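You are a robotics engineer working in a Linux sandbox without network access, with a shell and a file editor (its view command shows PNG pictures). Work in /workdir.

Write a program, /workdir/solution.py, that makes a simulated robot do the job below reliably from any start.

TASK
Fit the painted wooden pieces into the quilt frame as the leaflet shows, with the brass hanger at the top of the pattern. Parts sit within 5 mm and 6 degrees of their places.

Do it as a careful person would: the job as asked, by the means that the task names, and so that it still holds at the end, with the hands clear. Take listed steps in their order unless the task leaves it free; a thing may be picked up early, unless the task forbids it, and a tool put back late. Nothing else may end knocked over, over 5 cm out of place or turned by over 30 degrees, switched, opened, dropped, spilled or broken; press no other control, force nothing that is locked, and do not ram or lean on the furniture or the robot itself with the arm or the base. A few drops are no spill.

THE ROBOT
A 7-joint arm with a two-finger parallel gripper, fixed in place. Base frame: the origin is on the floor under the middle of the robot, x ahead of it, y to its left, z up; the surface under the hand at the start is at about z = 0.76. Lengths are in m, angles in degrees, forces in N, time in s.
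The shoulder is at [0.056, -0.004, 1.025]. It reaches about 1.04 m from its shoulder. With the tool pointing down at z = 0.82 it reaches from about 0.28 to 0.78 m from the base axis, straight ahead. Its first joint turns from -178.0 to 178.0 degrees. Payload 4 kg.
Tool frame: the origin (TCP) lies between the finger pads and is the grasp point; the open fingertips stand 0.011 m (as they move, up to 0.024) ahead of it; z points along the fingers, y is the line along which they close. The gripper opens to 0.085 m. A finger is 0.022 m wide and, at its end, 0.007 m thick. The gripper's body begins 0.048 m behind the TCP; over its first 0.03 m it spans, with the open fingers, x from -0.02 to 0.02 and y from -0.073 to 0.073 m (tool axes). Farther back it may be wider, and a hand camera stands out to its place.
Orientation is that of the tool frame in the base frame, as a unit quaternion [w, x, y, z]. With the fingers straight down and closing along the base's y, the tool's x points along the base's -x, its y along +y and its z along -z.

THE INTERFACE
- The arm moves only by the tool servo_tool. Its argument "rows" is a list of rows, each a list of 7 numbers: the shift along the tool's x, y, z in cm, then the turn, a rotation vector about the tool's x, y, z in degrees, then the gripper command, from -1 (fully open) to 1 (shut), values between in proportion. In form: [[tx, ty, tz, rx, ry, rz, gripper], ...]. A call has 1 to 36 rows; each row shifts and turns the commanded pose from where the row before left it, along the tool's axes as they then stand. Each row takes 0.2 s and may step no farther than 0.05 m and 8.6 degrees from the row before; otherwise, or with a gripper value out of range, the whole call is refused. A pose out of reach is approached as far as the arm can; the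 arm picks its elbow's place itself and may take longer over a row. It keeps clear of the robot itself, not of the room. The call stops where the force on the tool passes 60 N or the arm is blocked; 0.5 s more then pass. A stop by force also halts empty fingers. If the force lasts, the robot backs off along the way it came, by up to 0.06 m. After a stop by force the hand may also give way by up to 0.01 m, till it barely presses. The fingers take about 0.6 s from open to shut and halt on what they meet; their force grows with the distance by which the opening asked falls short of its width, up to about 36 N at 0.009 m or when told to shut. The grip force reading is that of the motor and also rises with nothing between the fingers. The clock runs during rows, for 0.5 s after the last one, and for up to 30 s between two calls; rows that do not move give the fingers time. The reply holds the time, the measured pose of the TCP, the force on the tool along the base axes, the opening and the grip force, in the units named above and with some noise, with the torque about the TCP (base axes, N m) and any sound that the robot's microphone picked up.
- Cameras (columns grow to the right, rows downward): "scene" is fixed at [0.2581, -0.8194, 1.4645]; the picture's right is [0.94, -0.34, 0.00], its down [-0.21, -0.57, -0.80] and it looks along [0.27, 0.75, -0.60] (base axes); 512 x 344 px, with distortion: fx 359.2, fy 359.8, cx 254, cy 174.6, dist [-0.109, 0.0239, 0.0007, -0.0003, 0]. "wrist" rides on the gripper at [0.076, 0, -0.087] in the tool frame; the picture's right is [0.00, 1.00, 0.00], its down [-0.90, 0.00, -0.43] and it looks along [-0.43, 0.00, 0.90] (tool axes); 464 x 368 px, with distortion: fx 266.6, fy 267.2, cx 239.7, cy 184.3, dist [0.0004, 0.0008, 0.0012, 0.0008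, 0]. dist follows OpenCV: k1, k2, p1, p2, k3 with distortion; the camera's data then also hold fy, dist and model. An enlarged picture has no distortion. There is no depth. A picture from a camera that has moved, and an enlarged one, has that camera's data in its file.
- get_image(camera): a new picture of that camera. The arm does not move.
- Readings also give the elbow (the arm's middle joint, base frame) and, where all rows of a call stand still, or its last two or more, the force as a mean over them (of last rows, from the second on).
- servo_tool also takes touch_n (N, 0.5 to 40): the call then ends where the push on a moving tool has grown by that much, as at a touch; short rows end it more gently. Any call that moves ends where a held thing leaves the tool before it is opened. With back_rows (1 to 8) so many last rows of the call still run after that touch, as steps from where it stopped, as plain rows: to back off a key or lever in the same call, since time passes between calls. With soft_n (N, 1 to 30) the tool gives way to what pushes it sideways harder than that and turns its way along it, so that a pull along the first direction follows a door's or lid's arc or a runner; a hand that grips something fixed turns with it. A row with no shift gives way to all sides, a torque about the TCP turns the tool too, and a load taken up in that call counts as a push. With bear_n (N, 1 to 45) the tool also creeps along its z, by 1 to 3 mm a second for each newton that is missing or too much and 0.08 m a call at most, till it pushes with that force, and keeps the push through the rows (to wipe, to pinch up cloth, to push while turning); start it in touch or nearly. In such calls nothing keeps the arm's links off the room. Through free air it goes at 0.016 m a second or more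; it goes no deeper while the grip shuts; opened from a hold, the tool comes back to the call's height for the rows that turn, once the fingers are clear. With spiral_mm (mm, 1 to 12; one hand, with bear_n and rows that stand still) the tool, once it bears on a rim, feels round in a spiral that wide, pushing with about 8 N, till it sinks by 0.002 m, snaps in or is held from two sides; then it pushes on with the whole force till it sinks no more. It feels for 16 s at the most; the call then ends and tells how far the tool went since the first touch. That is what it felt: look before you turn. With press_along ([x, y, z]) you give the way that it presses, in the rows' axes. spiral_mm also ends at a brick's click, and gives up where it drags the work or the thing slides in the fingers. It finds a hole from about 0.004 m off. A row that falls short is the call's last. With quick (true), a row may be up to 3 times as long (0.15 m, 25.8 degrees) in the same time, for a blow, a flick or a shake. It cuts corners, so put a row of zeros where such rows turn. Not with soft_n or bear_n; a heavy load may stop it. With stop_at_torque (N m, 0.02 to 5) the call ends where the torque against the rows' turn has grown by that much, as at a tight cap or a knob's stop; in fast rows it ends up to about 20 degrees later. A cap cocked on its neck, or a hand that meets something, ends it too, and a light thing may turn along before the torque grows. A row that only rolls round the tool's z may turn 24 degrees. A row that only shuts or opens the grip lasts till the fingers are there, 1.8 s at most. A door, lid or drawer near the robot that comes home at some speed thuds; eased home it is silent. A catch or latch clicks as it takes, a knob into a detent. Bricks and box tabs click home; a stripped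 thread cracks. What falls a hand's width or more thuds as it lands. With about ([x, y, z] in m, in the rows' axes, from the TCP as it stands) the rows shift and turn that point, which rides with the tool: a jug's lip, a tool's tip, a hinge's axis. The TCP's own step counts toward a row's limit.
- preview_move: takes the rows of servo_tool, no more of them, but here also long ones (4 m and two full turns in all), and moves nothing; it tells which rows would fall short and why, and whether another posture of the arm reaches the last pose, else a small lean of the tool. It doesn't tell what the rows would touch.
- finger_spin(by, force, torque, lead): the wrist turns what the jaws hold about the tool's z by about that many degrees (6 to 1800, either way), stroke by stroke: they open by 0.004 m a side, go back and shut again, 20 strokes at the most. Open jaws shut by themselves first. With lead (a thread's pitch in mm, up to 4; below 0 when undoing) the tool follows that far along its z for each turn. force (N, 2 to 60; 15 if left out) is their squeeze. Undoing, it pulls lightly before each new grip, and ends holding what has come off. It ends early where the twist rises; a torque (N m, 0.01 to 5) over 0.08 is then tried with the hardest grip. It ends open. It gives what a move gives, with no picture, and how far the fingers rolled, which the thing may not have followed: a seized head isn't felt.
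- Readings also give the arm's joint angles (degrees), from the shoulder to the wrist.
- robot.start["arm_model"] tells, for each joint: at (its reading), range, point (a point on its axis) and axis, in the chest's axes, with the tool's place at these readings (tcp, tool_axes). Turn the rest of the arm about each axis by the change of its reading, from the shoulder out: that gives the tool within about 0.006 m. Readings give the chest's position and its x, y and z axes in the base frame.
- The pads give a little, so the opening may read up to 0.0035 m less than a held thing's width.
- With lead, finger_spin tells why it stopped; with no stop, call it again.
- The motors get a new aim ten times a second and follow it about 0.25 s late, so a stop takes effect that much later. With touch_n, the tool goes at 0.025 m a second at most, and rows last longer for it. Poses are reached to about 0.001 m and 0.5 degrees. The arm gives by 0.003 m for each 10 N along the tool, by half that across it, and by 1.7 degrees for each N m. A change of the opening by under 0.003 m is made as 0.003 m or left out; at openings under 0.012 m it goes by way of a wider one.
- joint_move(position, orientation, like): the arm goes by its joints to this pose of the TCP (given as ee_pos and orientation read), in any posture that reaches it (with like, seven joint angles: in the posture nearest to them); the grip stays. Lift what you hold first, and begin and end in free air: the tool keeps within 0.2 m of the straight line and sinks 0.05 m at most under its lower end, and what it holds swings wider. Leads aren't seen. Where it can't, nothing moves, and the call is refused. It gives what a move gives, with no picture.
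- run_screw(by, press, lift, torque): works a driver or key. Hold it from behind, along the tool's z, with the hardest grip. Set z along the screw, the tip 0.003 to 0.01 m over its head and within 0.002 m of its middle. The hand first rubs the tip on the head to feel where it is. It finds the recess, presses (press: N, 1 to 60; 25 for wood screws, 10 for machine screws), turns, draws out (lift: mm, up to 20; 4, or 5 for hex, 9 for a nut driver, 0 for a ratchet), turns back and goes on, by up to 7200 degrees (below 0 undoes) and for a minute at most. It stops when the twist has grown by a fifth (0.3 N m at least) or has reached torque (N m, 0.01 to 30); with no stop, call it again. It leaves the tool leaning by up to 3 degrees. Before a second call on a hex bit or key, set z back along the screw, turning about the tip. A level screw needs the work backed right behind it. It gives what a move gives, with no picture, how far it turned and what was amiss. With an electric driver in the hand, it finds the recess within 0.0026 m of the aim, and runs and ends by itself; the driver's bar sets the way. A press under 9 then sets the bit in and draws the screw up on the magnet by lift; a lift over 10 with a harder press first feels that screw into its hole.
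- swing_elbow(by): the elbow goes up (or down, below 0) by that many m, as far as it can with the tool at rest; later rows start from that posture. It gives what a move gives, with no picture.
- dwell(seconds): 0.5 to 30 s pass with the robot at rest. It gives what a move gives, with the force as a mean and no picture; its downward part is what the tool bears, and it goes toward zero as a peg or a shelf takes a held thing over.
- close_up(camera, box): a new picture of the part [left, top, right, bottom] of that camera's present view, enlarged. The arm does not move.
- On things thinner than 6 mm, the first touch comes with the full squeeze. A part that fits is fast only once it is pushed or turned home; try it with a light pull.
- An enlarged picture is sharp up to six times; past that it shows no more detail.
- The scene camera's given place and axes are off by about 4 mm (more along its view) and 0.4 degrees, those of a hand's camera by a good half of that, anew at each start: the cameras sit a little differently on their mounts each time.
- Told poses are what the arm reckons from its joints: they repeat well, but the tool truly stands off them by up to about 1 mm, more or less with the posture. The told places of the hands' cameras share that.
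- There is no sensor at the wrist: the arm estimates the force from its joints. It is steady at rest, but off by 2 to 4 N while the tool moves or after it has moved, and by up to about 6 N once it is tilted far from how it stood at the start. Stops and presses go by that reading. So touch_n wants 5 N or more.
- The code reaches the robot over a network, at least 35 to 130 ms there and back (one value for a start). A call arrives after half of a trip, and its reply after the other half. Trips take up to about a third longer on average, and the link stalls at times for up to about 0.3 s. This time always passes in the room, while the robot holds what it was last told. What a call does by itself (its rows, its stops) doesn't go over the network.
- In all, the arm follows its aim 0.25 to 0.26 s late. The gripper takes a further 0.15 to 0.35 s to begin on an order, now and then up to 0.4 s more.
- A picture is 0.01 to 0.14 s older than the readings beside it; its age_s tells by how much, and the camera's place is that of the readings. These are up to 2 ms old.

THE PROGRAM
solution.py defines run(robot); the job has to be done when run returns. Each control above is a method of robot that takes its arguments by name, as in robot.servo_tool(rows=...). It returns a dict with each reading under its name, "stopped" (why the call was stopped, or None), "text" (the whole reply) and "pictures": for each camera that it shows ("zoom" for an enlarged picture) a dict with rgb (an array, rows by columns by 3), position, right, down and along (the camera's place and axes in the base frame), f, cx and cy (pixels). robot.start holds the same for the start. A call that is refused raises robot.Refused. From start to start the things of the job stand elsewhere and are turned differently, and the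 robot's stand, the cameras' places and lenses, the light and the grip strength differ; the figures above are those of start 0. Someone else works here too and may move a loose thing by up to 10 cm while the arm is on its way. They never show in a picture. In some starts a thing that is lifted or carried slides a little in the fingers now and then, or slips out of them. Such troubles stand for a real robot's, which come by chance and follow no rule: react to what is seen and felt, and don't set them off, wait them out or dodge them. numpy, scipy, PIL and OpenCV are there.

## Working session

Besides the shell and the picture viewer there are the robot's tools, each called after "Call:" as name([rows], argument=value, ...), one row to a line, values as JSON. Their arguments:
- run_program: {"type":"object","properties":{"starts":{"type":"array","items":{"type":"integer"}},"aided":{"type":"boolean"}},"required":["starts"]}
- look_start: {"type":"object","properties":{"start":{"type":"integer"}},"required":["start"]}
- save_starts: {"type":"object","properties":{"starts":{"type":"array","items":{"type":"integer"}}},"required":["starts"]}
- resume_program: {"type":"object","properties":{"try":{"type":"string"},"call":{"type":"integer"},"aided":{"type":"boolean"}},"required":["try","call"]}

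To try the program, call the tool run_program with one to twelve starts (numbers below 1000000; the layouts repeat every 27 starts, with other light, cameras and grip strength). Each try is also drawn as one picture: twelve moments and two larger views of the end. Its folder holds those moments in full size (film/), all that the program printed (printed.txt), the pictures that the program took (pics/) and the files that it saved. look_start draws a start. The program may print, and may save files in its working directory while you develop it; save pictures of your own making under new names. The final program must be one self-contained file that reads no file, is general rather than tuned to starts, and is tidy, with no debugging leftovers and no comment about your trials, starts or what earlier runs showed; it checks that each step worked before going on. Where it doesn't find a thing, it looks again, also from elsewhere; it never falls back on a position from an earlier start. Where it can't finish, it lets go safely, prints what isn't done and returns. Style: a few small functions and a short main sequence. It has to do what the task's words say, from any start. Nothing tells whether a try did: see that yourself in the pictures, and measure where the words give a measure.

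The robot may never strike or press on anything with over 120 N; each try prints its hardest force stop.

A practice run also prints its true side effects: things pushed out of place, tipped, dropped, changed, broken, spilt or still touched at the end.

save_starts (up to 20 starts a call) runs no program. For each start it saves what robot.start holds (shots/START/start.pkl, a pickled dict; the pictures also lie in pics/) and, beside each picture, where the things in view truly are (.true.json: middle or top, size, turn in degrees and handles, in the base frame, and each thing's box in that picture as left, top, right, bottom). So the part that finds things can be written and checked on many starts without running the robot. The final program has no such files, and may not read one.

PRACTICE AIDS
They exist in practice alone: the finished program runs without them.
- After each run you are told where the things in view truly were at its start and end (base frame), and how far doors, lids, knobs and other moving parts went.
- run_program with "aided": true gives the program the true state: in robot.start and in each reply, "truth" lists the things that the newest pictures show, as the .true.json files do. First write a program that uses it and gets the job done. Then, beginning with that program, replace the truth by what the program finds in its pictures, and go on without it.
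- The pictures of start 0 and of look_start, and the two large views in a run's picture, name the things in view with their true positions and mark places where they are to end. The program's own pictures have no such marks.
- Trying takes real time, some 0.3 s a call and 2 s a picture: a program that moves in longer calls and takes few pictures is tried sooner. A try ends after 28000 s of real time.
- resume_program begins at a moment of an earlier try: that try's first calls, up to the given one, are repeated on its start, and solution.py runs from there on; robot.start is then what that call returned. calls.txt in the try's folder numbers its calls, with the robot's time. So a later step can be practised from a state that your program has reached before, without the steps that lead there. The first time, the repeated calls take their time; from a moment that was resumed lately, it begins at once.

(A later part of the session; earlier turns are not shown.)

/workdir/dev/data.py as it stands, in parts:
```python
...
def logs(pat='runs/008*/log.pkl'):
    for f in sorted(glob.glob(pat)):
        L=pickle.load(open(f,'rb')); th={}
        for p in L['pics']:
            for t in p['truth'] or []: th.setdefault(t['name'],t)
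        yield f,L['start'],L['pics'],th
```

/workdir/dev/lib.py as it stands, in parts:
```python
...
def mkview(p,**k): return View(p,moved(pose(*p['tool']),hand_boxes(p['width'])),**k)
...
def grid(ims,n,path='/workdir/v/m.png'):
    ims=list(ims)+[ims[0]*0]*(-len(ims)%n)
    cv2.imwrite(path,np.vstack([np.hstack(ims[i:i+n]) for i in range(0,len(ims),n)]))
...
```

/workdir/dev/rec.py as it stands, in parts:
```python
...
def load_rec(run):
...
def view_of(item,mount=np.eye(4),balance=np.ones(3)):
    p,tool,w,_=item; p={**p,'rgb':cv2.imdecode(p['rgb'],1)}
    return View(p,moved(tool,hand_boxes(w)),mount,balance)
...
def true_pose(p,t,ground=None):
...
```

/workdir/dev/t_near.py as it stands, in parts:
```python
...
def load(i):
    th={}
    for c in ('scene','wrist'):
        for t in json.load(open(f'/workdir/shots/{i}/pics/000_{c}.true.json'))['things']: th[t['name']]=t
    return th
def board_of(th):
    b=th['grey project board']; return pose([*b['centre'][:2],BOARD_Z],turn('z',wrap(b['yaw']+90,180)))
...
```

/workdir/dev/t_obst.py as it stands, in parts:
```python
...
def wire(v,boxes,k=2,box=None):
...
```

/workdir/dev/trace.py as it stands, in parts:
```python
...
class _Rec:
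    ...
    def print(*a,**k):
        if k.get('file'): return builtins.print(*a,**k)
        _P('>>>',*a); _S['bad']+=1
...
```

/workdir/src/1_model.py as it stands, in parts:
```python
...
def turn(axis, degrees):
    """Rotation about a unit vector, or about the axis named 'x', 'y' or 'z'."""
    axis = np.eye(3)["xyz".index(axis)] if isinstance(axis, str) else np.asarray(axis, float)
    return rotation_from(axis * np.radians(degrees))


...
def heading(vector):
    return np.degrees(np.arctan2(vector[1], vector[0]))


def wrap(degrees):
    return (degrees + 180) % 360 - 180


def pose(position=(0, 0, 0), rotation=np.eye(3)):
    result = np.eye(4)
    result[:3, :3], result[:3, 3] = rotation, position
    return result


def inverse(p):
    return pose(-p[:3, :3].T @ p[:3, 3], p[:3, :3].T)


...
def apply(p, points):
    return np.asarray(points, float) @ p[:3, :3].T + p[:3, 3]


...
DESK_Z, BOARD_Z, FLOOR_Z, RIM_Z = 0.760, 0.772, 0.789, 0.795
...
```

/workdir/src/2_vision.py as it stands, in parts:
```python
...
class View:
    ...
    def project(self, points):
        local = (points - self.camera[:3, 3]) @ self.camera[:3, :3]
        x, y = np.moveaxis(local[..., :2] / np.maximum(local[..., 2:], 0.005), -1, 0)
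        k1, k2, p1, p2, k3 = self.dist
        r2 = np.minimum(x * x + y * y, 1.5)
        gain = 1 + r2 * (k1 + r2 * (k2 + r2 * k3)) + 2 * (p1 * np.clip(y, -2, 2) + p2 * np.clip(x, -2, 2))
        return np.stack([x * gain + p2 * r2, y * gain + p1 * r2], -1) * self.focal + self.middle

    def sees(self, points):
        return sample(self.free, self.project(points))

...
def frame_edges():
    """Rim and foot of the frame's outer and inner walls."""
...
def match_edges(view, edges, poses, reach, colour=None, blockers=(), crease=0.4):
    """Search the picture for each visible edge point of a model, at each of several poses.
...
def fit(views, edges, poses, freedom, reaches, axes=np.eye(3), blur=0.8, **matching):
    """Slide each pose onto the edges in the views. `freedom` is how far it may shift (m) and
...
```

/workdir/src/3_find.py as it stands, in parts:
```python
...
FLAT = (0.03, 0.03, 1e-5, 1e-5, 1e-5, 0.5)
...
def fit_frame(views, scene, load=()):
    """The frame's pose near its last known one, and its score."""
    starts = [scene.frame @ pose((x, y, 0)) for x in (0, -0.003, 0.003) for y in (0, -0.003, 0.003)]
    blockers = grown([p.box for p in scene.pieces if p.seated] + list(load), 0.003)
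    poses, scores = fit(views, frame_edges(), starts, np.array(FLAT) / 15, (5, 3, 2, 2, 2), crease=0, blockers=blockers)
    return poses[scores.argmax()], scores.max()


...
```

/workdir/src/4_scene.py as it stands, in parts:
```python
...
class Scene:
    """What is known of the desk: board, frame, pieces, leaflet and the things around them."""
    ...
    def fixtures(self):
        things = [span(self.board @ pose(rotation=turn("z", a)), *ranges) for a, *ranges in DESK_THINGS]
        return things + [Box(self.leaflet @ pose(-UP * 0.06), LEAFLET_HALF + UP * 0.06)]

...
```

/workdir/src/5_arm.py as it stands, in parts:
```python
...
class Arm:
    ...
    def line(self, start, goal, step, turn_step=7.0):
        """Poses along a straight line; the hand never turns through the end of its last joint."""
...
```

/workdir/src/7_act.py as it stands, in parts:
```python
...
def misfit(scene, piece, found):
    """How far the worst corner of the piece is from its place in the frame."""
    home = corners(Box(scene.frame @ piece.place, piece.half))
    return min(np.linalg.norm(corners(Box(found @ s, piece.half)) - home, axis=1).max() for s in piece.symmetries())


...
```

```bash
cd /workdir && cat dev/lib.py dev/rec.py dev/t_near.py dev/t_plan.py dev/t_why.py dev/t_obst.py; ls runs; cat /tmp/plan.txt | cut -c1-250 | head -70
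```

```text
import sys,glob,time
sys.path.insert(0,'/workdir/dev')
from data import logs,pickle
for _f in sorted(glob.glob('/workdir/src/[1-8]*.py')): exec(compile(open(_f).read(),_f,'exec'))
def mkview(p,**k): return View(p,moved(pose(*p['tool']),hand_boxes(p['width'])),**k)
def draw(v,boxes,k=2,cols=None):
    im=cv2.resize(v.rgb[...,::-1],None,fx=k,fy=k,interpolation=cv2.INTER_CUBIC)
    for n,b in enumerate(boxes):
        e=box_edges(b.half,0,.004); to=apply(inverse(b.pose),v.camera[:3,3])-e.points
        vis=((to*e.face1).sum(1)>0)|((to*e.face2).sum(1)>0)
        for u in (v.project(apply(b.pose,e.points[vis]))+.5)*k-.5:
            if abs(u).max()<5000: cv2.circle(im,tuple(np.round(u).astype(int).tolist()),1,(0,255,0) if cols is None else cols[n],-1)
    return im
def grid(ims,n,path='/workdir/v/m.png'):
    ims=list(ims)+[ims[0]*0]*(-len(ims)%n)
    cv2.imwrite(path,np.vstack([np.hstack(ims[i:i+n]) for i in range(0,len(ims),n)]))
np.set_printoptions(precision=2,suppress=True,linewidth=170)
from lib import *
def load_rec(run):
    f=glob.glob(f'/workdir/runs/{run}*/rec.pkl')[0]; start,rec=pickle.load(open(f,'rb'))
    truth={t['name']:t for t in start.get('truth') or []}; last=start; out={}
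    for i,(n,k,q) in enumerate(rec,1):
        if 'ee_pos' in q: last=q
        for t in q.get('truth') or []: truth[t['name']]=t
        if n=='get_image':
            w,x,y,z=last['orientation']; tool=pose(last['ee_pos'],Rotation.from_quat([x,y,z,w]).as_matrix())
            out[i]=(q['pictures']['wrist'],tool,last['gripper_width'],dict(truth))
    return start,rec,out
def view_of(item,mount=np.eye(4),balance=np.ones(3)):
    p,tool,w,_=item; p={**p,'rgb':cv2.imdecode(p['rgb'],1)}
    return View(p,moved(tool,hand_boxes(w)),mount,balance)
PIECES={r[0]:r for r in LEAFLET}
def true_pose(p,t,ground=None):
    tilt=min(t['tilt'],180-t['tilt']); c=np.array(t['centre']); best=None
    for ax in 'xy':
      for s in (1,-1):
        for dy in (0,90) if p.half[0]<.015 else (0,):
            P=pose(c,turn('z',t['yaw']+dy)@turn(ax,s*tilt)); b=Box(P,p.half)
            e=abs(underside(b)-t['foot_top_z'][0])+(max(0,-gaps([b],ground).min()) if ground else 0)
            if best is None or e<best[0]-1e-6: best=(e,P)
    return best[1]
def show(v,p,P,k=4,pad=25,**m):
    e=box_edges(p.half); h,n,pts,slope,off,clear,w=match_edges(v,e,P[None],2,colour=p.colour,**m)
    u=v.project(corners(Box(P,p.half))); c=(u.min(0)+u.max(0))/2; r=int(np.ptp(u,axis=0).max()/2+pad); k=600/(2*r)
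    M=np.array([[k,0,300-k*c[0]],[0,k,300-k*c[1]]]); im=cv2.warpAffine(v.rgb[...,::-1],M,(600,600),flags=cv2.INTER_CUBIC)
    for q,cl,o in zip(v.project(pts),clear,off):
        s=cl*np.exp(-.5*(o/.8)**2); cv2.circle(im,tuple((M@[*q,1]).round().astype(int).tolist()),2,(0,int(255*min(1,2*s)),int(255*min(1,2-2*s))),-1)
    for l in np.unique(e.line[n]):
        m_=e.line[n]==l; print('   line',l,'w',w[m_].sum().round(1),'clear',clear[m_].mean().round(2),'off',np.median(off[m_]).round(2))
    return im
from lib import *
import json,os
def load(i):
    th={}
    for c in ('scene','wrist'):
        for t in json.load(open(f'/workdir/shots/{i}/pics/000_{c}.true.json'))['things']: th[t['name']]=t
    return th
def board_of(th):
    b=th['grey project board']; return pose([*b['centre'][:2],BOARD_Z],turn('z',wrap(b['yaw']+90,180)))
def layouts():
    if os.path.exists('/workdir/dev/layouts.pkl'): return pickle.load(open('/workdir/dev/layouts.pkl','rb'))
    extra={int(f.split('start')[1].split('/')[0]):th for f,s,L,th in logs('/workdir/runs/008*/log.pkl')}
    out=[]
    for i in range(27):
        th={**extra.get(i,{}),**load(i)}
        if 'grey project board' in th: B=board_of(th)
        else: B=spot_board(View(pickle.load(open(f'/workdir/shots/{i}/start.pkl','rb'))['pictures']['scene']))
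        out.append((B,th))
    pickle.dump(out,open('/workdir/dev/layouts.pkl','wb')); return out
if __name__=='__main__':
  for i,(B,th) in enumerate(layouts()):
    Bi=inverse(B); s=''
    for n,*_ in LEAFLET:
        t=th[n]; c=apply(Bi,t['centre']); 
        if c[0]>.085 or abs(c[1])>.47: s+=' | %s %.0f,%.0f y%.0f r%.2f'%(n.replace(' strip','').replace(' center block',''),c[0]*1e3,c[1]*1e3,wrap(t['yaw']-heading(B[:,0]),180),np.hypot(t['centre'][0]-.06,t['centre'][1]))
    print(i,'' if 'grey project board' in th else '~',s)
  for i,(B,th) in enumerate(layouts()):
    print(i,' '.join('%s %s %s y%.0f'%(n[5:],(apply(inverse(B),th[n]['centre'])*1e3).round().astype(int),th[n]['size'],wrap(th[n]['yaw']-heading(B[:,0]),180)) for n in ('coin sorter','coin tube rack') if n in th)) if 'coin tube rack' in th else 0
from t_near import *
import types
S0=pickle.load(open('/workdir/shots/0/start.pkl','rb'))
def make(i):
    B,th=layouts()[i]; sc=Scene(B); sc.frame=B@pose([-.009,.17,FLOOR_Z-BOARD_Z])
    if 'leaflet' in th: sc.leaflet=pose(th['leaflet']['centre'],turn('z',wrap(th['leaflet']['yaw']+90))@turn('y',-54))
    else: sc.leaflet=B@pose([.275,.105,.1205],turn('y',-54))
    for p in sc.pieces:
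        t=th[p.name]; tilt=min(t['tilt'],180-t['tilt']); c=np.array(t['centre'])
        best=None
        for ax in 'xy':
          for s in (1,-1):
            for dy in (0,90) if p.half[0]<.015 else (0,):
                R=turn('z',t['yaw']+dy)@turn(ax,s*tilt); P=pose(c,R); b=Box(P,p.half)
                e=abs(underside(b)-t['foot_top_z'][0])+max(0,-gaps([b],sc.ground()).min())
                if best is None or e<best[0]-1e-6: best=(e,P)
        p.pose=best[1]
        if tilt in(0,90): p.pose=resting(p.half,c,p.pose[:3,:3],DESK_Z if t['foot_top_z'][0]<.766 else BOARD_Z)
    arm=Arm(types.SimpleNamespace(start=S0)); return arm,sc
def tell(arm,p,plan):
    g=plan.grip; lean=np.degrees(np.linalg.norm(arm.attitude(g.tool)[0])); mis=distance(p.pose,g.tool@g.held)[1]
    s=f'w{g.width*1e3:.0f} lean{lean:.0f} mis{mis:.0f} tw{arm.attitude(g.tool)[2]:.0f}'
    if plan.action=="lay":
        t=plan.end@inverse(g.held); s+=f' -> lean{np.degrees(np.linalg.norm(arm.attitude(t)[0])):.0f} left{levelled(plan.end[:3,:3])[1]:.0f}/{np.degrees(np.arccos(min(1,abs(plan.end[2,2])))):.0f} drop{(underside(Box(plan.end,p.half))-BOARD_Z)*1e3:.0f}'
    return s
def simulate(arm,sc,name,routes=False):
    for p in sc.pieces:
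        for step in range(4):
            t0=time.time(); plan=plan_step(arm,sc,p) or plan_drag(arm,sc,p,sc.obstacles(p,.008)); dt=time.time()-t0
            if plan is None: print(name,p.name,'NO PLAN',round(dt,1),apply(inverse(sc.board),p.pose[:3,3])*1e3,levelled(p.pose[:3,:3])[1]); break
            if plan.action=="seat": break
            print(name,p.name,tell(arm,p,plan),f'{dt:.1f}s')
            r=plan.end[:3,:3]
            if plan.action=='drag': print('    drag',(plan.end-p.pose)[:3,3]@sc.board[:3,:3]*1e3); p.pose=plan.end; continue
            if abs(p.pose[2,:3]).argmax()!=2 and abs(r[2,2])>.5: r=rotation_from(swing(r[:,2]*np.sign(r[2,2]),UP))@r
            p.pose=resting(p.half,plan.end[:3,3],r,BOARD_Z)
        p.pose=sc.frame@p.place; p.seated=True
if __name__=='__main__':
    for i in map(int,sys.argv[1:]): simulate(*make(i),i)
from t_plan import *
i=int(sys.argv[1]); arm,sc=make(i); p=sc.pieces[int(sys.argv[2])]
for q in sc.pieces[:int(sys.argv[2])]: q.pose=sc.frame@q.place; q.seated=True
top=abs(p.pose[2,:3]).argmax()
depths=np.arange(min(2*p.half[top]-.0025,.022),.005,-.002)
res=[]
for g in grips(arm,p,sc.obstacles(p,-.02),depths,[0]+[w*a for a in (8,16,25,35,45,55,62) for w in(1,-1)],(0,6,-6,12,-12,18,-18),(0,15,-15,30,-30),(0,.3,-.3)):
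    way=[g.tool,shifted(g.tool,UP*HOP),backed(g.tool,APPROACH/2),backed(g.tool,APPROACH)]
    G=gaps([b for t in way for b in moved(t,hand_boxes(g.opening))],sc.fixtures()); k=np.unravel_index(G.argmin(),G.shape)
    res.append((G.min(),divmod(k[0],14),k[1],g))
res.sort(key=lambda r:-r[0]); print(len(res))
for c,h,f,g in res[:8]: print(round(c*1e3,1),np.array(h),f,tell(arm,p,Plan(g,None)),(sc.board[:3,:3].T@g.tool[:3,2]),g.held[:3,3]*1e3)
from t_near import *
LAY=layouts()
def wire(v,boxes,k=2,box=None):
    im=cv2.resize(v.rgb[...,::-1],None,fx=k,fy=k,interpolation=cv2.INTER_CUBIC)
    cols=[(0,255,0),(255,0,255),(255,255,0),(0,0,255),(0,255,255),(255,0,0)]
    for n,b in enumerate(boxes):
        c=corners(b)
        for i in range(8):
            for j in range(i):
                if abs(SIGNS[i]-SIGNS[j]).sum()==2:
                    P=np.linspace(c[i],c[j],12)
                    if (((P-v.camera[:3,3])@v.camera[:3,2])<.03).any(): continue
                    cv2.polylines(im,[((v.project(P)+.5)*k-.5).round().astype(np.int32)],False,cols[n%6],1,cv2.LINE_AA)
    return im
def ortho(v,B,xs,ys,z,step=.0007):
    return sample(v.rgb,v.project(ground_grid(B,xs,ys,step,z)))[::-1,::-1,::-1].copy()
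if __name__=='__main__':
    for i,(B,th) in enumerate(LAY):
        if 'grey project board' in th and ('leaflet' in th or 'coin sorter' in th):
            print(i,[(n,(apply(inverse(B),th[n]['centre'])*1e3).round().astype(int).tolist(),th[n].get('size'),round(wrap(th[n].get('yaw',0)-heading(B[:,0]),180))) for n in ('leaflet',) if n in th])
    B,th=LAY[1]
    for n in th:
        if 'strip' not in n: print(n,{k:(v if k!='centre' else (apply(inverse(B),v)*1e3).round().tolist()) for k,v in th[n].items() if k not in('box','name')})
    ims=[]
    for f,s,L,th in list(logs('/workdir/runs/008*/log.pkl')):
        B=board_of(th); c=apply(B,[.2,.33,.05])
        best=min(L,key=lambda q:np.linalg.norm(View(q).project(c)-[240,130]))
        ims.append(best['rgb'][...,::-1])
    grid(ims,3)
002_start1
004_start0
005_start0
007_start0
008_start1
008_start10
008_start11
008_start15
008_start20
008_start23
008_start26
008_start3
008_start8
009_start0
010_start0
011_start0
012_start20
012_start9
013_start0
014_start0
015_start0
016_start1
016_start8
017_start0
0 short brown strip w26 lean14 mis12 tw-70 -> lean8 left0/0 drop0 1.2s
0 short blue strip w21 lean0 mis0 tw-61 -> lean55 left35/35 drop3 0.2s
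0 red center block w26 lean45 mis30 tw-47 -> lean45 left0/0 drop0 1.8s
1 short brown strip w26 lean14 mis12 tw-81 -> lean8 left0/0 drop-0 1.0s
1 long cream strip w26 lean25 mis0 tw-50 -> lean25 left0/0 drop0 0.3s
1 short blue strip w26 lean0 mis0 tw37 -> lean8 left0/0 drop0 0.3s
1 long teal strip w78 lean25 mis0 tw-14 -> lean25 left0/0 drop0 0.3s
1 short teal strip w26 lean0 mis0 tw-12 -> lean16 left0/0 drop0 0.5s
1 long yellow strip w26 lean5 mis0 tw61 -> lean16 left0/0 drop0 0.5s
1 short yellow strip w26 lean25 mis0 tw-43 -> lean25 left0/0 drop0 0.5s
2 short brown strip w0 lean15 mis0 tw90 1.3s
    drag [-13.82  26.63   0.  ]
2 short brown strip w0 lean15 mis0 tw90 1.7s
    drag [ -0.07 -15.     0.  ]
2 short brown strip w0 lean15 mis0 tw90 1.7s
    drag [ 0.42 14.99  0.  ]
2 short brown strip w0 lean15 mis0 tw90 1.8s
    drag [ -0.07 -15.     0.  ]
2 long cream strip w26 lean16 mis0 tw-47 -> lean16 left0/0 drop0 0.3s
2 long yellow strip w52 lean16 mis0 tw-74 -> lean54 left20/20 drop0 0.6s
2 short yellow strip w26 lean45 mis16 tw59 -> lean45 left0/0 drop0 1.4s
3 short brown strip w26 lean12 mis12 tw-64 -> lean0 left0/0 drop0 0.8s
3 long teal strip w78 lean25 mis0 tw-48 -> lean45 left20/20 drop0 0.3s
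3 long yellow strip w26 lean10 mis6 tw-60 -> lean8 left0/0 drop0 0.5s
3 short yellow strip w26 lean37 mis19 tw-46 -> lean45 left10/10 drop0 13.4s
4 short brown strip w26 lean14 mis12 tw-89 -> lean8 left0/0 drop-0 1.1s
4 long yellow strip w26 lean24 mis6 tw-56 -> lean0 left0/0 drop0 0.5s
4 short yellow strip w26 lean16 mis0 tw-38 -> lean16 left0/0 drop0 0.5s
5 long brown strip w26 lean12 mis12 tw-27 -> lean0 left0/0 drop0 0.3s
5 short brown strip w26 lean14 mis12 tw-69 -> lean8 left0/0 drop0 0.9s
5 short blue strip w26 lean0 mis0 tw-8 -> lean8 left0/0 drop0 0.3s
5 short yellow strip w26 lean25 mis0 tw-34 -> lean25 left0/0 drop0 0.5s
5 red center block NO PLAN 8.8 [ 201.36 -379.2     0.85] 2.14811611157354e-19
6 short brown strip w26 lean14 mis12 tw-64 -> lean8 left0/0 drop0 0.9s
6 short teal strip w52 lean20 mis0 tw-11 -> lean0 left0/0 drop0 0.5s
6 short yellow strip w31 lean45 mis30 tw-66 -> lean45 left0/90 drop0 6.7s
6 short yellow strip w26 lean16 mis0 tw-36 -> lean54 left20/20 drop-0 0.5s
6 red center block w26 lean25 mis0 tw55 -> lean45 left20/20 drop0 0.5s
7 long brown strip w26 lean0 mis0 tw-40 -> lean0 left0/0 drop0 0.3s
7 short brown strip w26 lean14 mis12 tw-73 -> lean8 left0/0 drop0 1.0s
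7 long cream strip w26 lean10 mis6 tw-57 -> lean8 left0/0 drop0 0.3s
7 long yellow strip w52 lean16 mis0 tw-56 -> lean54 left20/20 drop0 0.6s
8 short brown strip w26 lean14 mis12 tw-76 -> lean8 left0/0 drop-0 1.0s
8 short cream strip w26 lean30 mis12 tw34 -> lean16 left0/0 drop0 0.3s
8 short orange strip w26 lean0 mis0 tw-23 -> lean16 left0/0 drop0 0.3s
8 short yellow strip w26 lean16 mis0 tw-37 -> lean16 left0/0 drop0 0.5s
9 short brown strip w26 lean12 mis12 tw-78 -> lean0 left0/0 drop0 1.0s
9 short cream strip w14 lean16 mis0 tw29 -> lean52 left39/40 drop0 1.0s
9 short teal strip w26 lean19 mis0 tw55 -> lean0 left0/0 drop0 0.5s
9 short yellow strip w26 lean28 mis32 tw47 -> lean45 left20/20 drop0 1.9s
10 short brown strip w26 lean12 mis12 tw-81 -> lean0 left0/0 drop0 0.9s
10 long cream strip w26 lean45 mis18 tw-61 -> lean45 left0/0 drop0 0.4s
10 short orange strip w26 lean6 mis0 tw67 -> lean8 left0/0 drop0 0.3s
10 short yellow strip w26 lean25 mis0 tw-37 -> lean25 left0/0 drop0 0.5s
11 short brown strip w26 lean12 mis12 tw-84 -> lean0 left0/0 drop-0 1.0s
11 long cream strip w26 lean25 mis0 tw-48 -> lean25 left0/0 drop0 0.3s
11 short orange strip w21 lean0 mis0 tw-79 -> lean50 left39/40 drop6 0.3s
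11 short teal strip w52 lean16 mis0 tw80 -> lean54 left20/20 drop0 0.7s
11 long yellow strip w26 lean32 mis18 tw15 -> lean55 left0/0 drop0 1.5s
11 short yellow strip w26 lean25 mis0 tw-42 -> lean25 left0/0 drop0 0.5s
12 short brown strip w26 lean14 mis12 tw-75 -> lean8 left0/0 drop-0 1.0s
12 short orange strip w26 lean3 mis0 tw59 -> lean8 left0/0 drop0 0.3s
12 short yellow strip w26 lean16 mis0 tw-18 -> lean16 left0/0 drop0 0.5s
13 short brown strip w26 lean28 mis12 tw-63 -> lean25 left0/0 drop0 1.2s
13 long teal strip w78 lean16 mis0 tw53 -> lean54 left20/20 drop0 0.5s
13 short teal strip w26 lean14 mis0 tw-70 -> lean0 left0/0 drop0 0.5s
13 short yellow strip w26 lean35 mis30 tw38 -> lean45 left10/10 drop0 1.0s
13 red center block w40 lean46 mis32 tw-59 -> lean45 left0/90 drop0 15.2s
13 red center block w26 lean16 mis0 tw34 -> lean54 left20/20 drop0 0.6s
14 short brown strip w26 lean12 mis12 tw-71 -> lean0 left0/0 drop0 0.4s
```

```bash
cd /workdir && grep -n "frame " runs/015_start0/out.txt | cut -c1-90 | head -40 | awk '{print $1,$2,$3,$4,$5,$6,$7,$8,$9}' | paste - - ; cat runs/016_start1/out.txt | cut -c1-170 | head -60; cat dev/t_frame.py
```

```text
3:[ 25 43s] frame 0.60 moved [-0.1 -0.8] -0.03	10:[ 40 78s] frame 0.77 moved [-0.3 -0.1] 0.05
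13:[ 55 94s] frame 0.71 moved [-0.1 -0. ]	23:[ 94 151s] frame 0.70 moved [0.1 0.3] 0.08
26:[104 163s] frame 0.69 moved [ 0. -0.1] 0.03	29:[114 175s] frame 0.70 moved [0.1 0. ] 0.02
32:[129 192s] frame 0.79 moved [-0.2 0.2] -0.13 	38:[145 215s] frame 0.75 moved [-0.1 0.3] -0.09 
41:[160 232s] frame 0.69 moved [-0.3 -0.1] 0.02 	47:[176 259s] frame 0.77 moved [ 0.1 -0.2] 0.07
50:[191 276s] frame 0.76 moved [ 0.1 -0. ]	56:[207 303s] frame 0.78 moved [-0. -0.] 0.06 
59:[222 320s] frame 0.70 moved [-0.1 0.1] -0.13 	101:[484 696s] frame 0.77 moved [-0.3 -0.4] 0.12 
104:[499 713s] frame 0.78 moved [0.2 0.3] 0.02 	111:[515 742s] frame 0.76 moved [-0.1 -0.1] -0.09 
114:[530 760s] frame 0.70 moved [-0.3 -0.1] -0.03 	120:[546 786s] frame 0.78 moved [-0.1 0. ] 0.09
123:[561 804s] frame 0.75 moved [ 0.6 -0.1] 0.06	129:[577 831s] frame 0.75 moved [-0.2 0.1] -0.16 
132:[592 849s] frame 0.73 moved [-0.3 0.2] 0.07 	138:[608 872s] frame 0.76 moved [ 0.2 -0. ]
141:[623 891s] frame 0.77 moved [ 0. -0.1] 0.02	147:[639 915s] frame 0.74 moved [-0.1 -0. ] -0.06
150:[654 934s] frame 0.78 moved [-0. -0.1] 0.06 	156:[670 957s] frame 0.72 moved [0.3 0.2] -0.08 
159:[685 975s] frame 0.74 moved [-0.3 -0.1] 0.02 	168:[725 1042s] frame 0.73 moved [0.2 0. ] 0.01
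171:[739 1058s] frame 0.73 moved [-0.4 -0. ] -0.04	
[  3   13s]    elbow [-6.1, 15.8, 18.1, 96.0, -6.1, 59.2, 6.1] [0.4923, -0.1572, 1.0114]
[ 20   30s]   balance [0.973, 1.004, 1.023] 
[ 22   37s]    elbow [20.2, 40.9, -20.8, 66.3, 15.6, 65.5, 76.1] [0.5937, 0.316, 0.9604]
[ 27   44s]   mount [0.6 0.7 0. ] [-0.  0.  0.] 
[ 27   44s]   frame 0.82 moved [-0.1 -0.9] 0.11 
[ 27   44s]   leaflet [281.4 129.6 120.5] err [ 1.6  0.4 -0.5] 
[ 27   44s]   unassigned/bad: [] (10.2s)
[ 31   60s]   refit long brown strip x2 0.59 err[ 0.4 -0.3 -0. ] yaw0.1 tilt 0.0/0 misfit 77.9 
[ 31   60s] PLAN long brown strip: seat w26 lean6 mis0 tw-45 
[ 36   67s]   approach corr [-0.  -0.1 -0. ] err[ 0.4 -0.4 -0. ] yaw0.1 tilt 0.0/0 j [47, 66, 7, 34, -2, 76, -44] 
[ 42   75s]   frame 0.85 moved [-0.8 -1. ] -0.06 
[ 42   75s]   held 0.76 change [-0.2  0.3  0. ] [ 0.  -0.  -0.1] err[ 0.  -0.4  0.1] yaw0.3 tilt 5.9/6 
[ 51   85s]   insert True 0.5,1.5,0.2 0.9,0.2,-1.8
[ 57   91s]   frame 0.84 moved [0.1 0.6] 0.08 
[ 57   91s]   refit long brown strip x1 0.35 err[ 3.2 -5.1 14.6] yaw1.9 tilt 5.9/0 BAD misfit 24.8 
[ 57   91s]   HOME long brown strip True at_home 0.21 paint 0.97 err[ 0.4 -0.2  0. ] yaw0.1 tilt 0.0/0 
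[ 62   98s]   refit short brown strip x2 0.72 err[-0.6 -0.6 -0. ] yaw0.1 tilt 0.0/0 misfit 99.0 
[ 62   98s] PLAN short brown strip: lay w26 lean12 mis12 tw-86 -> lean0 left0 
[ 67  107s]   approach corr [-0.   0.3  0. ] err[-0.6 -0.3 -0. ] yaw-0.0 tilt 0.0/0 j [6, 53, 21, 67, -22, 52, -73] 
[ 68  109s]    STOP stopped in row 6: the force on the tool changed by as much as was asked; th [0.3, 0.3, 0.5]
[ 68  109s] >>> short brown strip: the fingers met something on the way down
[ 75  120s]   refit short brown strip x2 0.64 err[-0.4 -0.4 -0. ] yaw0.3 tilt 0.0/0 misfit 99.0 
[ 75  120s] PLAN short brown strip: lay w26 lean12 mis12 tw-86 -> lean0 left0 
[ 80  129s]   approach corr [0.4 0.3 0. ] err[-0.  -0.1 -0. ] yaw0.1 tilt 0.0/0 j [6, 53, 20, 66, -22, 52, -73] 
[ 81  131s]    STOP stopped in row 7: the force on the tool changed by as much as was asked; th [-0.8, 1.0, 0.3]
[ 81  131s] >>> short brown strip: the fingers met something on the way down
[100  155s]   balance [0.973, 1.004, 1.023] 
[100  155s]   frame 0.72 moved [0.3 0.6] -0.16 
[102  162s]    elbow [23.5, 39.9, -13.4, 66.2, 9.5, 65.0, 79.9] [0.594, 0.316, 0.9626]
[107  171s]    elbow [41.1, 39.1, 16.4, 67.9, -11.7, 64.5, -78.5] [0.5818, 0.334, 0.9602]
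[108  171s]   frame 0.79 moved [-0.  -0.4] 0.14 
[108  171s]   leaflet [281.5 129.3 120.5] err [ 1.7  0.3 -0.5] 
[108  171s]   unassigned/bad: [] (11.3s)
[112  188s]   refit short brown strip x2 0.64 err[-0.6 -0.4 -0. ] yaw0.3 tilt 0.0/0 misfit 99.0 
[112  188s] PLAN short brown strip: none 
[112  188s] PLAN short brown strip: lay w26 lean12 mis12 tw-86 -> lean0 left0 
[116  195s]   refit long blue strip x2 0.56 err[-0.2 -0.2  0.5] yaw0.6 tilt 0.0/0 misfit 99.0 
[116  195s] PLAN long blue strip: lay w26 lean0 mis0 tw-81 -> lean0 left0 
[121  204s]   approach corr [-0.2 -0.3  0. ] err[-0.5 -0.5  0.5] yaw0.6 tilt 0.0/0 j [0, 57, 20, 54, -18, 71, -71] 
[139  231s]   refit short brown strip x2 0.73 err[-0.4 -0.4 -0. ] yaw0.1 tilt 0.0/0 misfit 99.0 
[139  231s] PLAN short brown strip: lay w26 lean12 mis12 tw-86 -> lean0 left0 
[144  241s]   approach corr [-0.1  0.   0. ] err[-0.5 -0.3 -0. ] yaw-0.0 tilt 0.0/0 j [5, 53, 19, 66, -21, 52, -74] 
[163  270s]   refit short brown strip x2 0.80 err[ 0.1 -0.1  0. ] yaw0.2 tilt 0.4/0 misfit 99.0 
[163  270s] PLAN short brown strip: seat w26 lean0 mis0 tw38 
[168  277s]   approach corr [ 0.1  0.1 -0. ] err[ 0.1 -0.2 -0. ] yaw0.2 tilt 0.0/0 j [3, 55, -10, 60, 9, 66, 33] 
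[174  286s]   frame 0.38 moved [ 0.3 24.3] -0.03 
[174  286s]   held 0.70 change [-0.3  0.3 -0. ] [ 0.  -0.   0.1] err[ 0.2 -0.1  0. ] yaw-0.1 tilt 0.3/1 
[178  291s]   insert False 0.4,1.1,-3.1 0.3,0.1,0.4
[181  294s]   frame 0.30 moved [0.1 6.1] 0.05 
[181  294s]   held 0.72 change [-0.1  0.   0.1] [ 0.   1.1 -0.1] err[ 0.6 -0.2 -0.1] yaw0.0 tilt 1.1/1 
[185  300s]   insert False 0.1,0.6,-3.1 -0.3,-0.5,0.1
[188  302s]   frame 0.29 moved [0.2 2.5] 0.38 
[188  302s] >>> short brown strip: the frame isn't where it was
[202  324s]   refit short brown strip x2 0.79 err[-0.5 -0.3 -0. ] yaw0.2 tilt 0.0/0 misfit 99.0 
[202  324s] PLAN short brown strip: seat w26 lean0 mis0 tw38 
[207  331s]   approach corr [-0.1 -0.1 -0. ] err[-0.6 -0.4 -0. ] yaw0.2 tilt 0.0/0 j [3, 55, -11, 60, 10, 66, 32] 
[213  340s]   frame 0.61 moved [0.1 2. ] -0.00 
[213  340s]   held 0.71 change [0.  0.2 0. ] [0.  0.  0.1] err[ 0.2 -0.1 -0.2] yaw0.1 tilt 0.3/0 
[217  346s]   insert False 0.2,1.0,-3.1 -0.0,0.8,-0.2
[220  348s]   frame 0.67 moved [-0.6 -4.1] 0.04 
from lib import *
E0=frame_edges()
for f,s,L,th in list(logs('runs/007*/log.pkl'))+list(logs()):
    V=[mkview(p) for p in L if p['tag']=='frame']
    t=th['quilt frame'];R=turn('z',t['yaw']+90);F0=pose(np.array([*t['centre'][:2],FLOOR_Z])-R[:,0]*.017,R);F=F0.copy()
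    M=np.eye(4);x=np.zeros(12)
    # params: frame x,y,yaw ; mount 6 ; offsets of the 3 edge kinds
    for reach in (8,6,4,3,2,2,2):
        A=[];b=[];W=[]
        kind=E0.line%3; outv=np.where((kind==0)[:,None],E0.face2,-E0.face2)
        E=E0._replace(points=E0.points+outv*x[9+kind][:,None])
        for v in V:
            v.camera=v.told@M
            h,n,P,g,o,c,w=match_edges(v,E,F[None],reach,crease=0,blockers=frame_boxes(F)[1:] and ())
            Rc=v.camera[:3,:3]
            A.append(np.c_[g[:,:2],np.cross(P-F[:3,3],g)[:,2],-g@Rc,-np.cross(P-v.camera[:3,3],g)@Rc,np.eye(3)[kind[n]]*(g*(outv[n]@F[:3,:3].T)).sum(1)[:,None]]);b.append(o);W.append(w*c)
        A,b,W=map(np.concatenate,(A,b,W));W=W/(1+(b/(.3*reach))**2)
        pr=np.diag(1/np.array([1,1,1]+[.002]*3+[.003]*3+[.002]*3)**2)*4
        d=np.linalg.solve(A.T@(A*W[:,None])+pr,A.T@(W*b)-pr@x);x+=d
        F=pose(F[:3,3]+[d[0],d[1],0],turn('z',np.degrees(d[2]))@F[:3,:3]);M=pose(x[3:6],Rotation.from_rotvec(x[6:9]).as_matrix())
    print(f[5:16],'dF',x[:2]*1e3,np.degrees(x[2]).round(2),'mount',x[3:6]*1e3,np.degrees(x[6:9]),'edges',x[9:]*1e3,'rms',np.sqrt((W*b*b).sum()/W.sum()).round(2),len(b),W.sum().round())
    if '007' in f: grid([draw(V[i],frame_boxes(F)[1:],4)[:700,500:1400] for i in (4,6)],2)
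```

```bash
cd /workdir && cat > /tmp/a.py <<'E'
from rec import *
start,rec,P=load_rec('016_start1')
M=pose([.0006,.0007,0])
ims=[]
for c in (42,174,213):
    item=P[c]; v=view_of(item,M); t=item[3]['quilt frame']
    R=turn('z',t['yaw']+90); F=pose(np.array([*t['centre'][:2],FLOOR_Z])-R[:,0]*.017,R)
    e=frame_edges()
    poses,sc=fit([v],e,[F],np.array(FLAT)/15,(5,3,2,2,2),crease=0)
    print(c,sc,(inverse(F)@poses[0])[:2,3]*1e3, apply(inverse(F),v.camera[:3,3]))
    h,n,pts,slope,off,clear,w=match_edges(v,e,poses,2,crease=0)
    im=cv2.resize(v.rgb[...,::-1],None,fx=1.5,fy=1.5,interpolation=cv2.INTER_CUBIC)
    for q,cl,o,ww in zip(v.project(pts),clear,off,w):
        if ww<=0: continue
        s=cl*np.exp(-.5*(o/.8)**2); cv2.circle(im,tuple(((q+.5)*1.5).round().astype(int).tolist()),2,(0,int(255*min(1,2*s)),int(255*min(1,2-2*s))),-1)
    for l in np.unique(e.line[n]):
        m_=e.line[n]==l; print('   line',l,'w',w[m_].sum().round(1),'clear',clear[m_].mean().round(2),'off',np.median(off[m_]).round(2))
    ims.append(im)
grid(ims,3)
E
cd dev && cp /tmp/a.py /tmp/a_.py && PYTHONPATH=/workdir/dev python3 /tmp/a.py
```

```text
Traceback (most recent call last):
  File "/tmp/a.py", line 1, in <module>
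    from rec import *
  File "/workdir/dev/rec.py", line 1, in <module>
    from lib import *
  File "/workdir/dev/lib.py", line 3, in <module>
    from data import logs,pickle
  File "/workdir/dev/data.py", line 3, in <module>
    from b0 import project
  File "/workdir/dev/b0.py", line 1, in <module>
    import numpy as np, cv2, pickle, sys, time
ModuleNotFoundError: No module named 'cv2'
```

View /workdir/v/m.png

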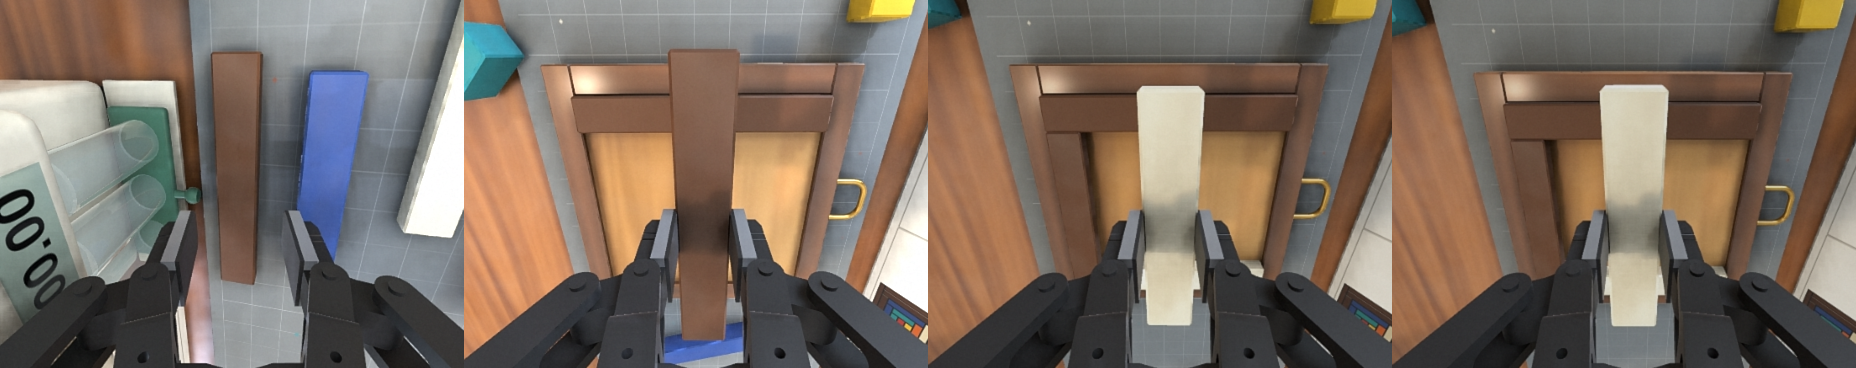

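```bash
cd /workdir && cat > dev/x.sh <<'E'
#!/bin/sh
# run a scratch script with dev on the path
cp "$1" /workdir/dev/_scratch_$$.py; shift; cd /workdir/dev; python3 _scratch_$$.py "$@"; rm -f _scratch_$$.py
E
chmod +x dev/x.sh; dev/x.sh /tmp/a.py
```

```text
42 [0.47] [-0.34 -1.04] [ 0.11 -0.    0.21]
   line 0 w 30.0 clear 0.71 off 0.06
   line 1 w 30.0 clear 0.69 off 0.15
   line 3 w 21.0 clear 0.91 off -0.39
   line 5 w 24.0 clear 0.96 off -0.07
   line 6 w 8.0 clear 0.16 off 0.98
   line 8 w 9.0 clear 0.1 off -0.29
   line 9 w 21.0 clear 0.92 off -0.36
   line 11 w 24.0 clear 0.93 off -0.09
174 [0.32] [ 0.05 -0.06] [0.   0.12 0.2 ]
   line 0 w 21.0 clear 0.9 off 0.17
   line 2 w 23.0 clear 0.78 off -0.72
   line 3 w 30.0 clear 0.7 off -0.29
   line 4 w 30.0 clear 0.71 off -0.61
   line 6 w 21.0 clear 0.9 off 0.41
   line 8 w 23.0 clear 0.72 off -0.22
   line 9 w 8.0 clear 0.17 off -0.49
   line 11 w 8.0 clear 0.02 off 0.35
213 [0.4] [0.26 0.57] [0.   0.14 0.21]
   line 0 w 18.0 clear 0.89 off 0.17
   line 2 w 19.0 clear 0.71 off -0.56
   line 3 w 30.0 clear 0.69 off 0.22
   line 4 w 30.0 clear 0.7 off 0.15
   line 6 w 17.0 clear 0.9 off 0.36
   line 8 w 19.0 clear 0.67 off -0.11
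   line 9 w 9.0 clear 0.26 off 0.47
   line 11 w 10.0 clear 0.19 off -0.92
```

View /workdir/v/m.png

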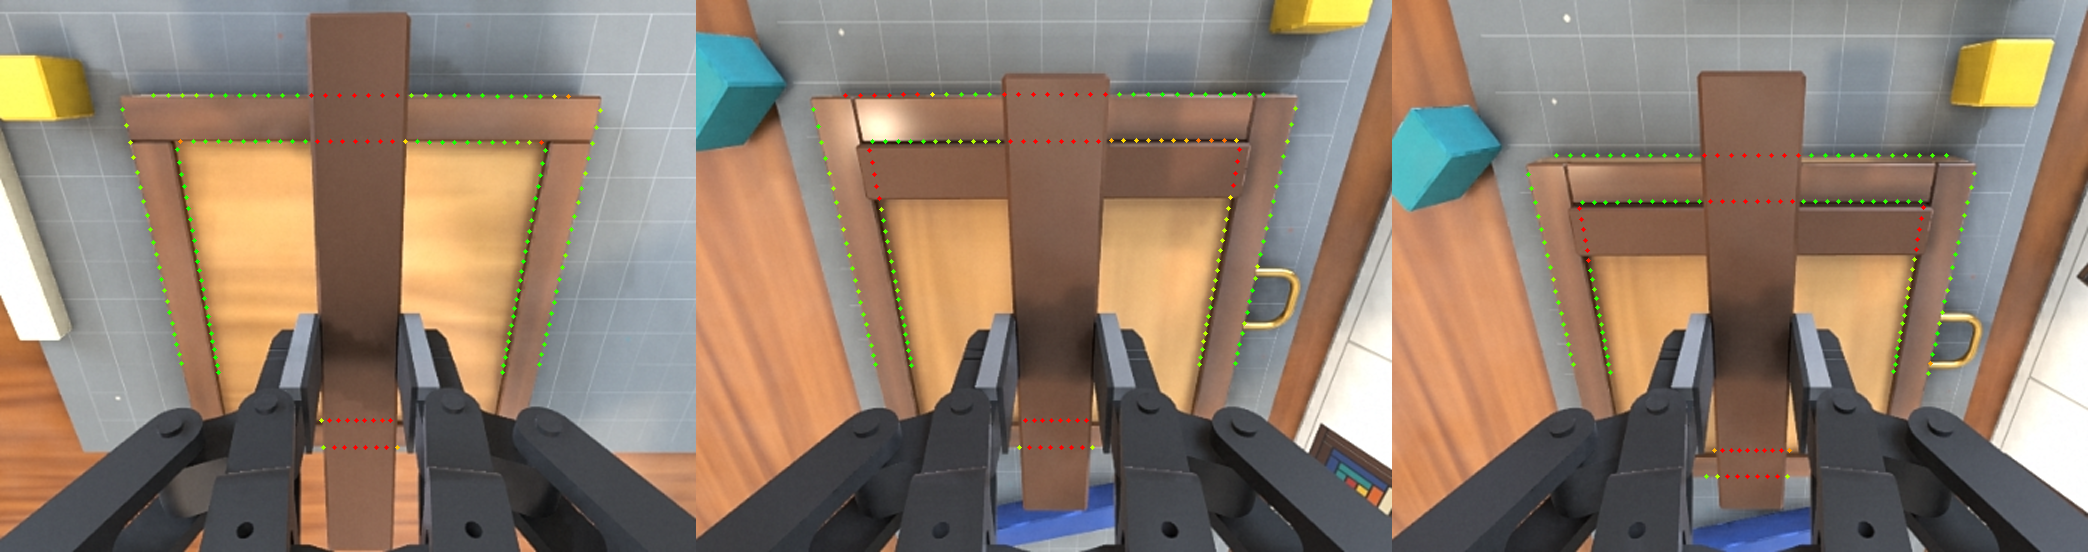

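```bash
cd /workdir && cat > /tmp/a.py <<'E'
from rec import *
for run,M in (('016_start1',pose([.0006,.0007,0])),('016_start8',np.eye(4))):
  start,rec,P=load_rec(run)
  for c,item in P.items():
    if not .02<item[2]<.028: continue
    v=view_of(item,M); t=item[3]['quilt frame']
    R=turn('z',t['yaw']+90); F=pose(np.array([*t['centre'][:2],FLOOR_Z])-R[:,0]*.017,R)
    sc=Scene(np.eye(4)); sc.frame=F@pose([.001,-.001,0]); load=[]
    for p in sc.pieces:
        if p.name in item[3]:
            p.pose=true_pose(p,item[3][p.name])
            if p.pose[2,3]>.84: load.append(p.box)
            elif misfit(sc,p,p.pose)<.005: p.seated=True
    f,s=fit_frame([v],sc,load); print(run,c,round(s,2),(inverse(F)@f)[:2,3]*1e3,len(load))
E
dev/x.sh /tmp/a.py
```

```text
016_start1 42 0.84 [-0.34 -1.05] 1
016_start1 174 0.74 [ 0.14 -0.72] 1
016_start1 181 0.83 [0.11 0.46] 1
016_start1 188 0.74 [0.22 1.27] 1
016_start1 213 0.8 [0.2  1.32] 1
016_start1 220 0.84 [-0.28 -0.49] 1
016_start1 227 0.81 [0.02 1.14] 1
016_start8 41 0.81 [-1.16 -0.96] 1
016_start8 95 0.75 [-0.45 -0.77] 1
016_start8 126 0.76 [-0.16 -0.59] 1
016_start8 180 0.79 [ 0.37 -0.1 ] 1
016_start8 189 0.81 [ 0.39 -0.55] 1
016_start8 215 0.82 [ 0.46 -0.52] 1
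016_start8 263 0.81 [ 0.31 -0.47] 1
016_start8 272 0.78 [0.15 0.88] 1
016_start8 279 0.81 [0.4  0.24] 1
016_start8 304 0.76 [0.21 1.06] 1
```

```bash
cd /workdir && cat > /tmp/a.py <<'E'
from t_obst import *
ims=[]
for f,s,L,th in logs('/workdir/runs/008*/log.pkl'):
    if not ('start20' in f or 'start23' in f): continue
    B=board_of(th); sc=Scene(B); c=apply(B,[.2,-.38,.03])
    V=[mkview(p) for p in L]
    V=sorted([v for v in V if v.sees(c[None])[0]>.5],key=lambda v:np.linalg.norm(v.project(c)-[240,130]))[:2]
    for v in V:
        im=wire(v,sc.fixtures()[:8]); ims.append(im)
        print(f, apply(inverse(B),v.camera[:3,3]))
    print({n:((apply(inverse(B),t['centre'])*1e3).round(),t.get('size'),round(wrap(t.get('yaw',0)-heading(B[:,0]))),t.get('foot_top_z')) for n,t in th.items() if 'strip' not in n})
    print('shoulder in B',apply(inverse(B),[.06,0,1.025]))
grid(ims,2)
E
dev/x.sh /tmp/a.py
```

```text
Traceback (most recent call last):
  File "/workdir/dev/_scratch_4108.py", line 5, in <module>
    B=board_of(th); sc=Scene(B); c=apply(B,[.2,-.38,.03])
  File "/workdir/dev/t_near.py", line 9, in board_of
    b=th['grey project board']; return pose([*b['centre'][:2],BOARD_Z],turn('z',wrap(b['yaw']+90,180)))
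                                                                                ~~~~^^^^^^^^^^^^^^^^^
TypeError: wrap() takes 1 positional argument but 2 were given
```

View /workdir/v/m.png

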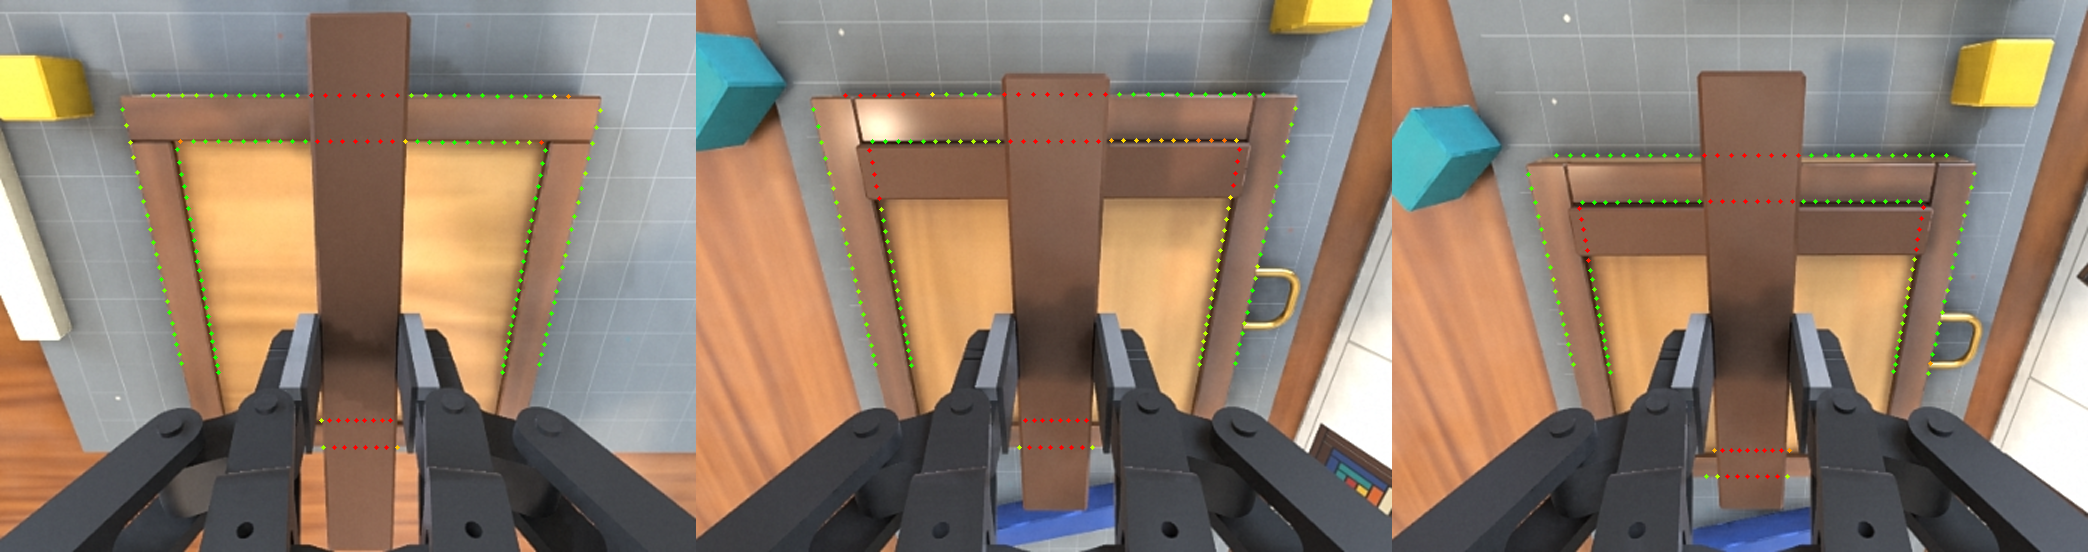

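```bash
cd /workdir && sed -i "s/wrap(b\['yaw'\]+90,180)/wrap(2*(b['yaw']+90))\/2/" dev/t_near.py && dev/x.sh /tmp/a.py
```

```text
/workdir/runs/008_start20/log.pkl [ 0.08 -0.35  0.21]
/workdir/runs/008_start20/log.pkl [ 0.08 -0.34  0.21]
{'red center block': (array([ 191., -403.,    1.]), [0.026, 0.026, 0.04], -15, [0.76, 0.786]), 'grey project board': (array([ 0., -0., -6.]), [0.77, 0.3, 0.012], -90, [0.76, 0.772]), 'quilt frame': (array([  9., 170.,  11.]), [0.222, 0.256, 0.023], -90, [0.772, 0.795]), 'coin tube rack': (array([ 191., -194.,   32.]), None, -5, None), 'expired member card': (array([ -32., -535.,  -12.]), [0.085, 0.054, 0.001], -85, [0.76, 0.761]), 'blunt pencil': (array([-127., -597.,   -8.]), [0.178, 0.007, 0.007], -90, [0.76, 0.767]), 'coin sorter crank': (array([ 247., -301.,   61.]), None, -5, None), 'coin sorter': (array([ 236., -194.,   78.]), [0.15, 0.14, 0.18], -90, [0.76, 0.94]), 'leaflet': (array([277., 107., 121.]), [0.42, 0.193, 0.265], -90, [0.76, 1.025]), 'magazine': (array([ 270., -519.,   98.]), [0.205, 0.27, 0.007], 8, [0.866, 0.873]), 'loose notice': (array([ 263., -564.,  102.]), None, -5, None), 'folded booklet': (array([-48., 635., -11.]), [0.105, 0.14, 0.003], 5, [0.76, 0.763]), 'teal t-shirt': (array([-267.,  743.,   19.]), None, -5, None), 'booklet stapler': (array([238., 535.,  19.]), [0.17, 0.23, 0.062], -90, [0.76, 0.822])}
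shoulder in B [-0.54 -0.06  0.25]
/workdir/runs/008_start23/log.pkl [ 0.07 -0.3   0.2 ]
/workdir/runs/008_start23/log.pkl [ 0.08 -0.29  0.2 ]
{'red center block': (array([ 197., -361.,    1.]), [0.026, 0.026, 0.04], -106, [0.76, 0.786]), 'grey project board': (array([ 0., -0., -6.]), [0.77, 0.3, 0.012], -90, [0.76, 0.772]), 'quilt frame': (array([  8., 170.,  11.]), [0.222, 0.256, 0.023], -90, [0.772, 0.795]), 'coin tube rack': (array([ 192., -194.,   32.]), None, 7, None), 'expired member card': (array([ -30., -536.,  -12.]), [0.085, 0.054, 0.001], -85, [0.76, 0.761]), 'blunt pencil': (array([-125., -598.,   -8.]), [0.178, 0.007, 0.007], -90, [0.76, 0.767]), 'coin sorter crank': (array([ 248., -300.,   61.]), None, 7, None), 'coin sorter': (array([ 237., -194.,   78.]), [0.15, 0.14, 0.18], -90, [0.76, 0.94]), 'leaflet': (array([268., 114., 121.]), [0.42, 0.193, 0.265], -87, [0.76, 1.025]), 'junk postcard': (array([  59., -525.,  -11.]), [0.14, 0.1, 0.001], -93, [0.76, 0.761]), 'magazine': (array([ 272., -518.,   98.]), [0.205, 0.27, 0.007], 8, [0.866, 0.873])}
shoulder in B [-0.57 -0.    0.25]
```

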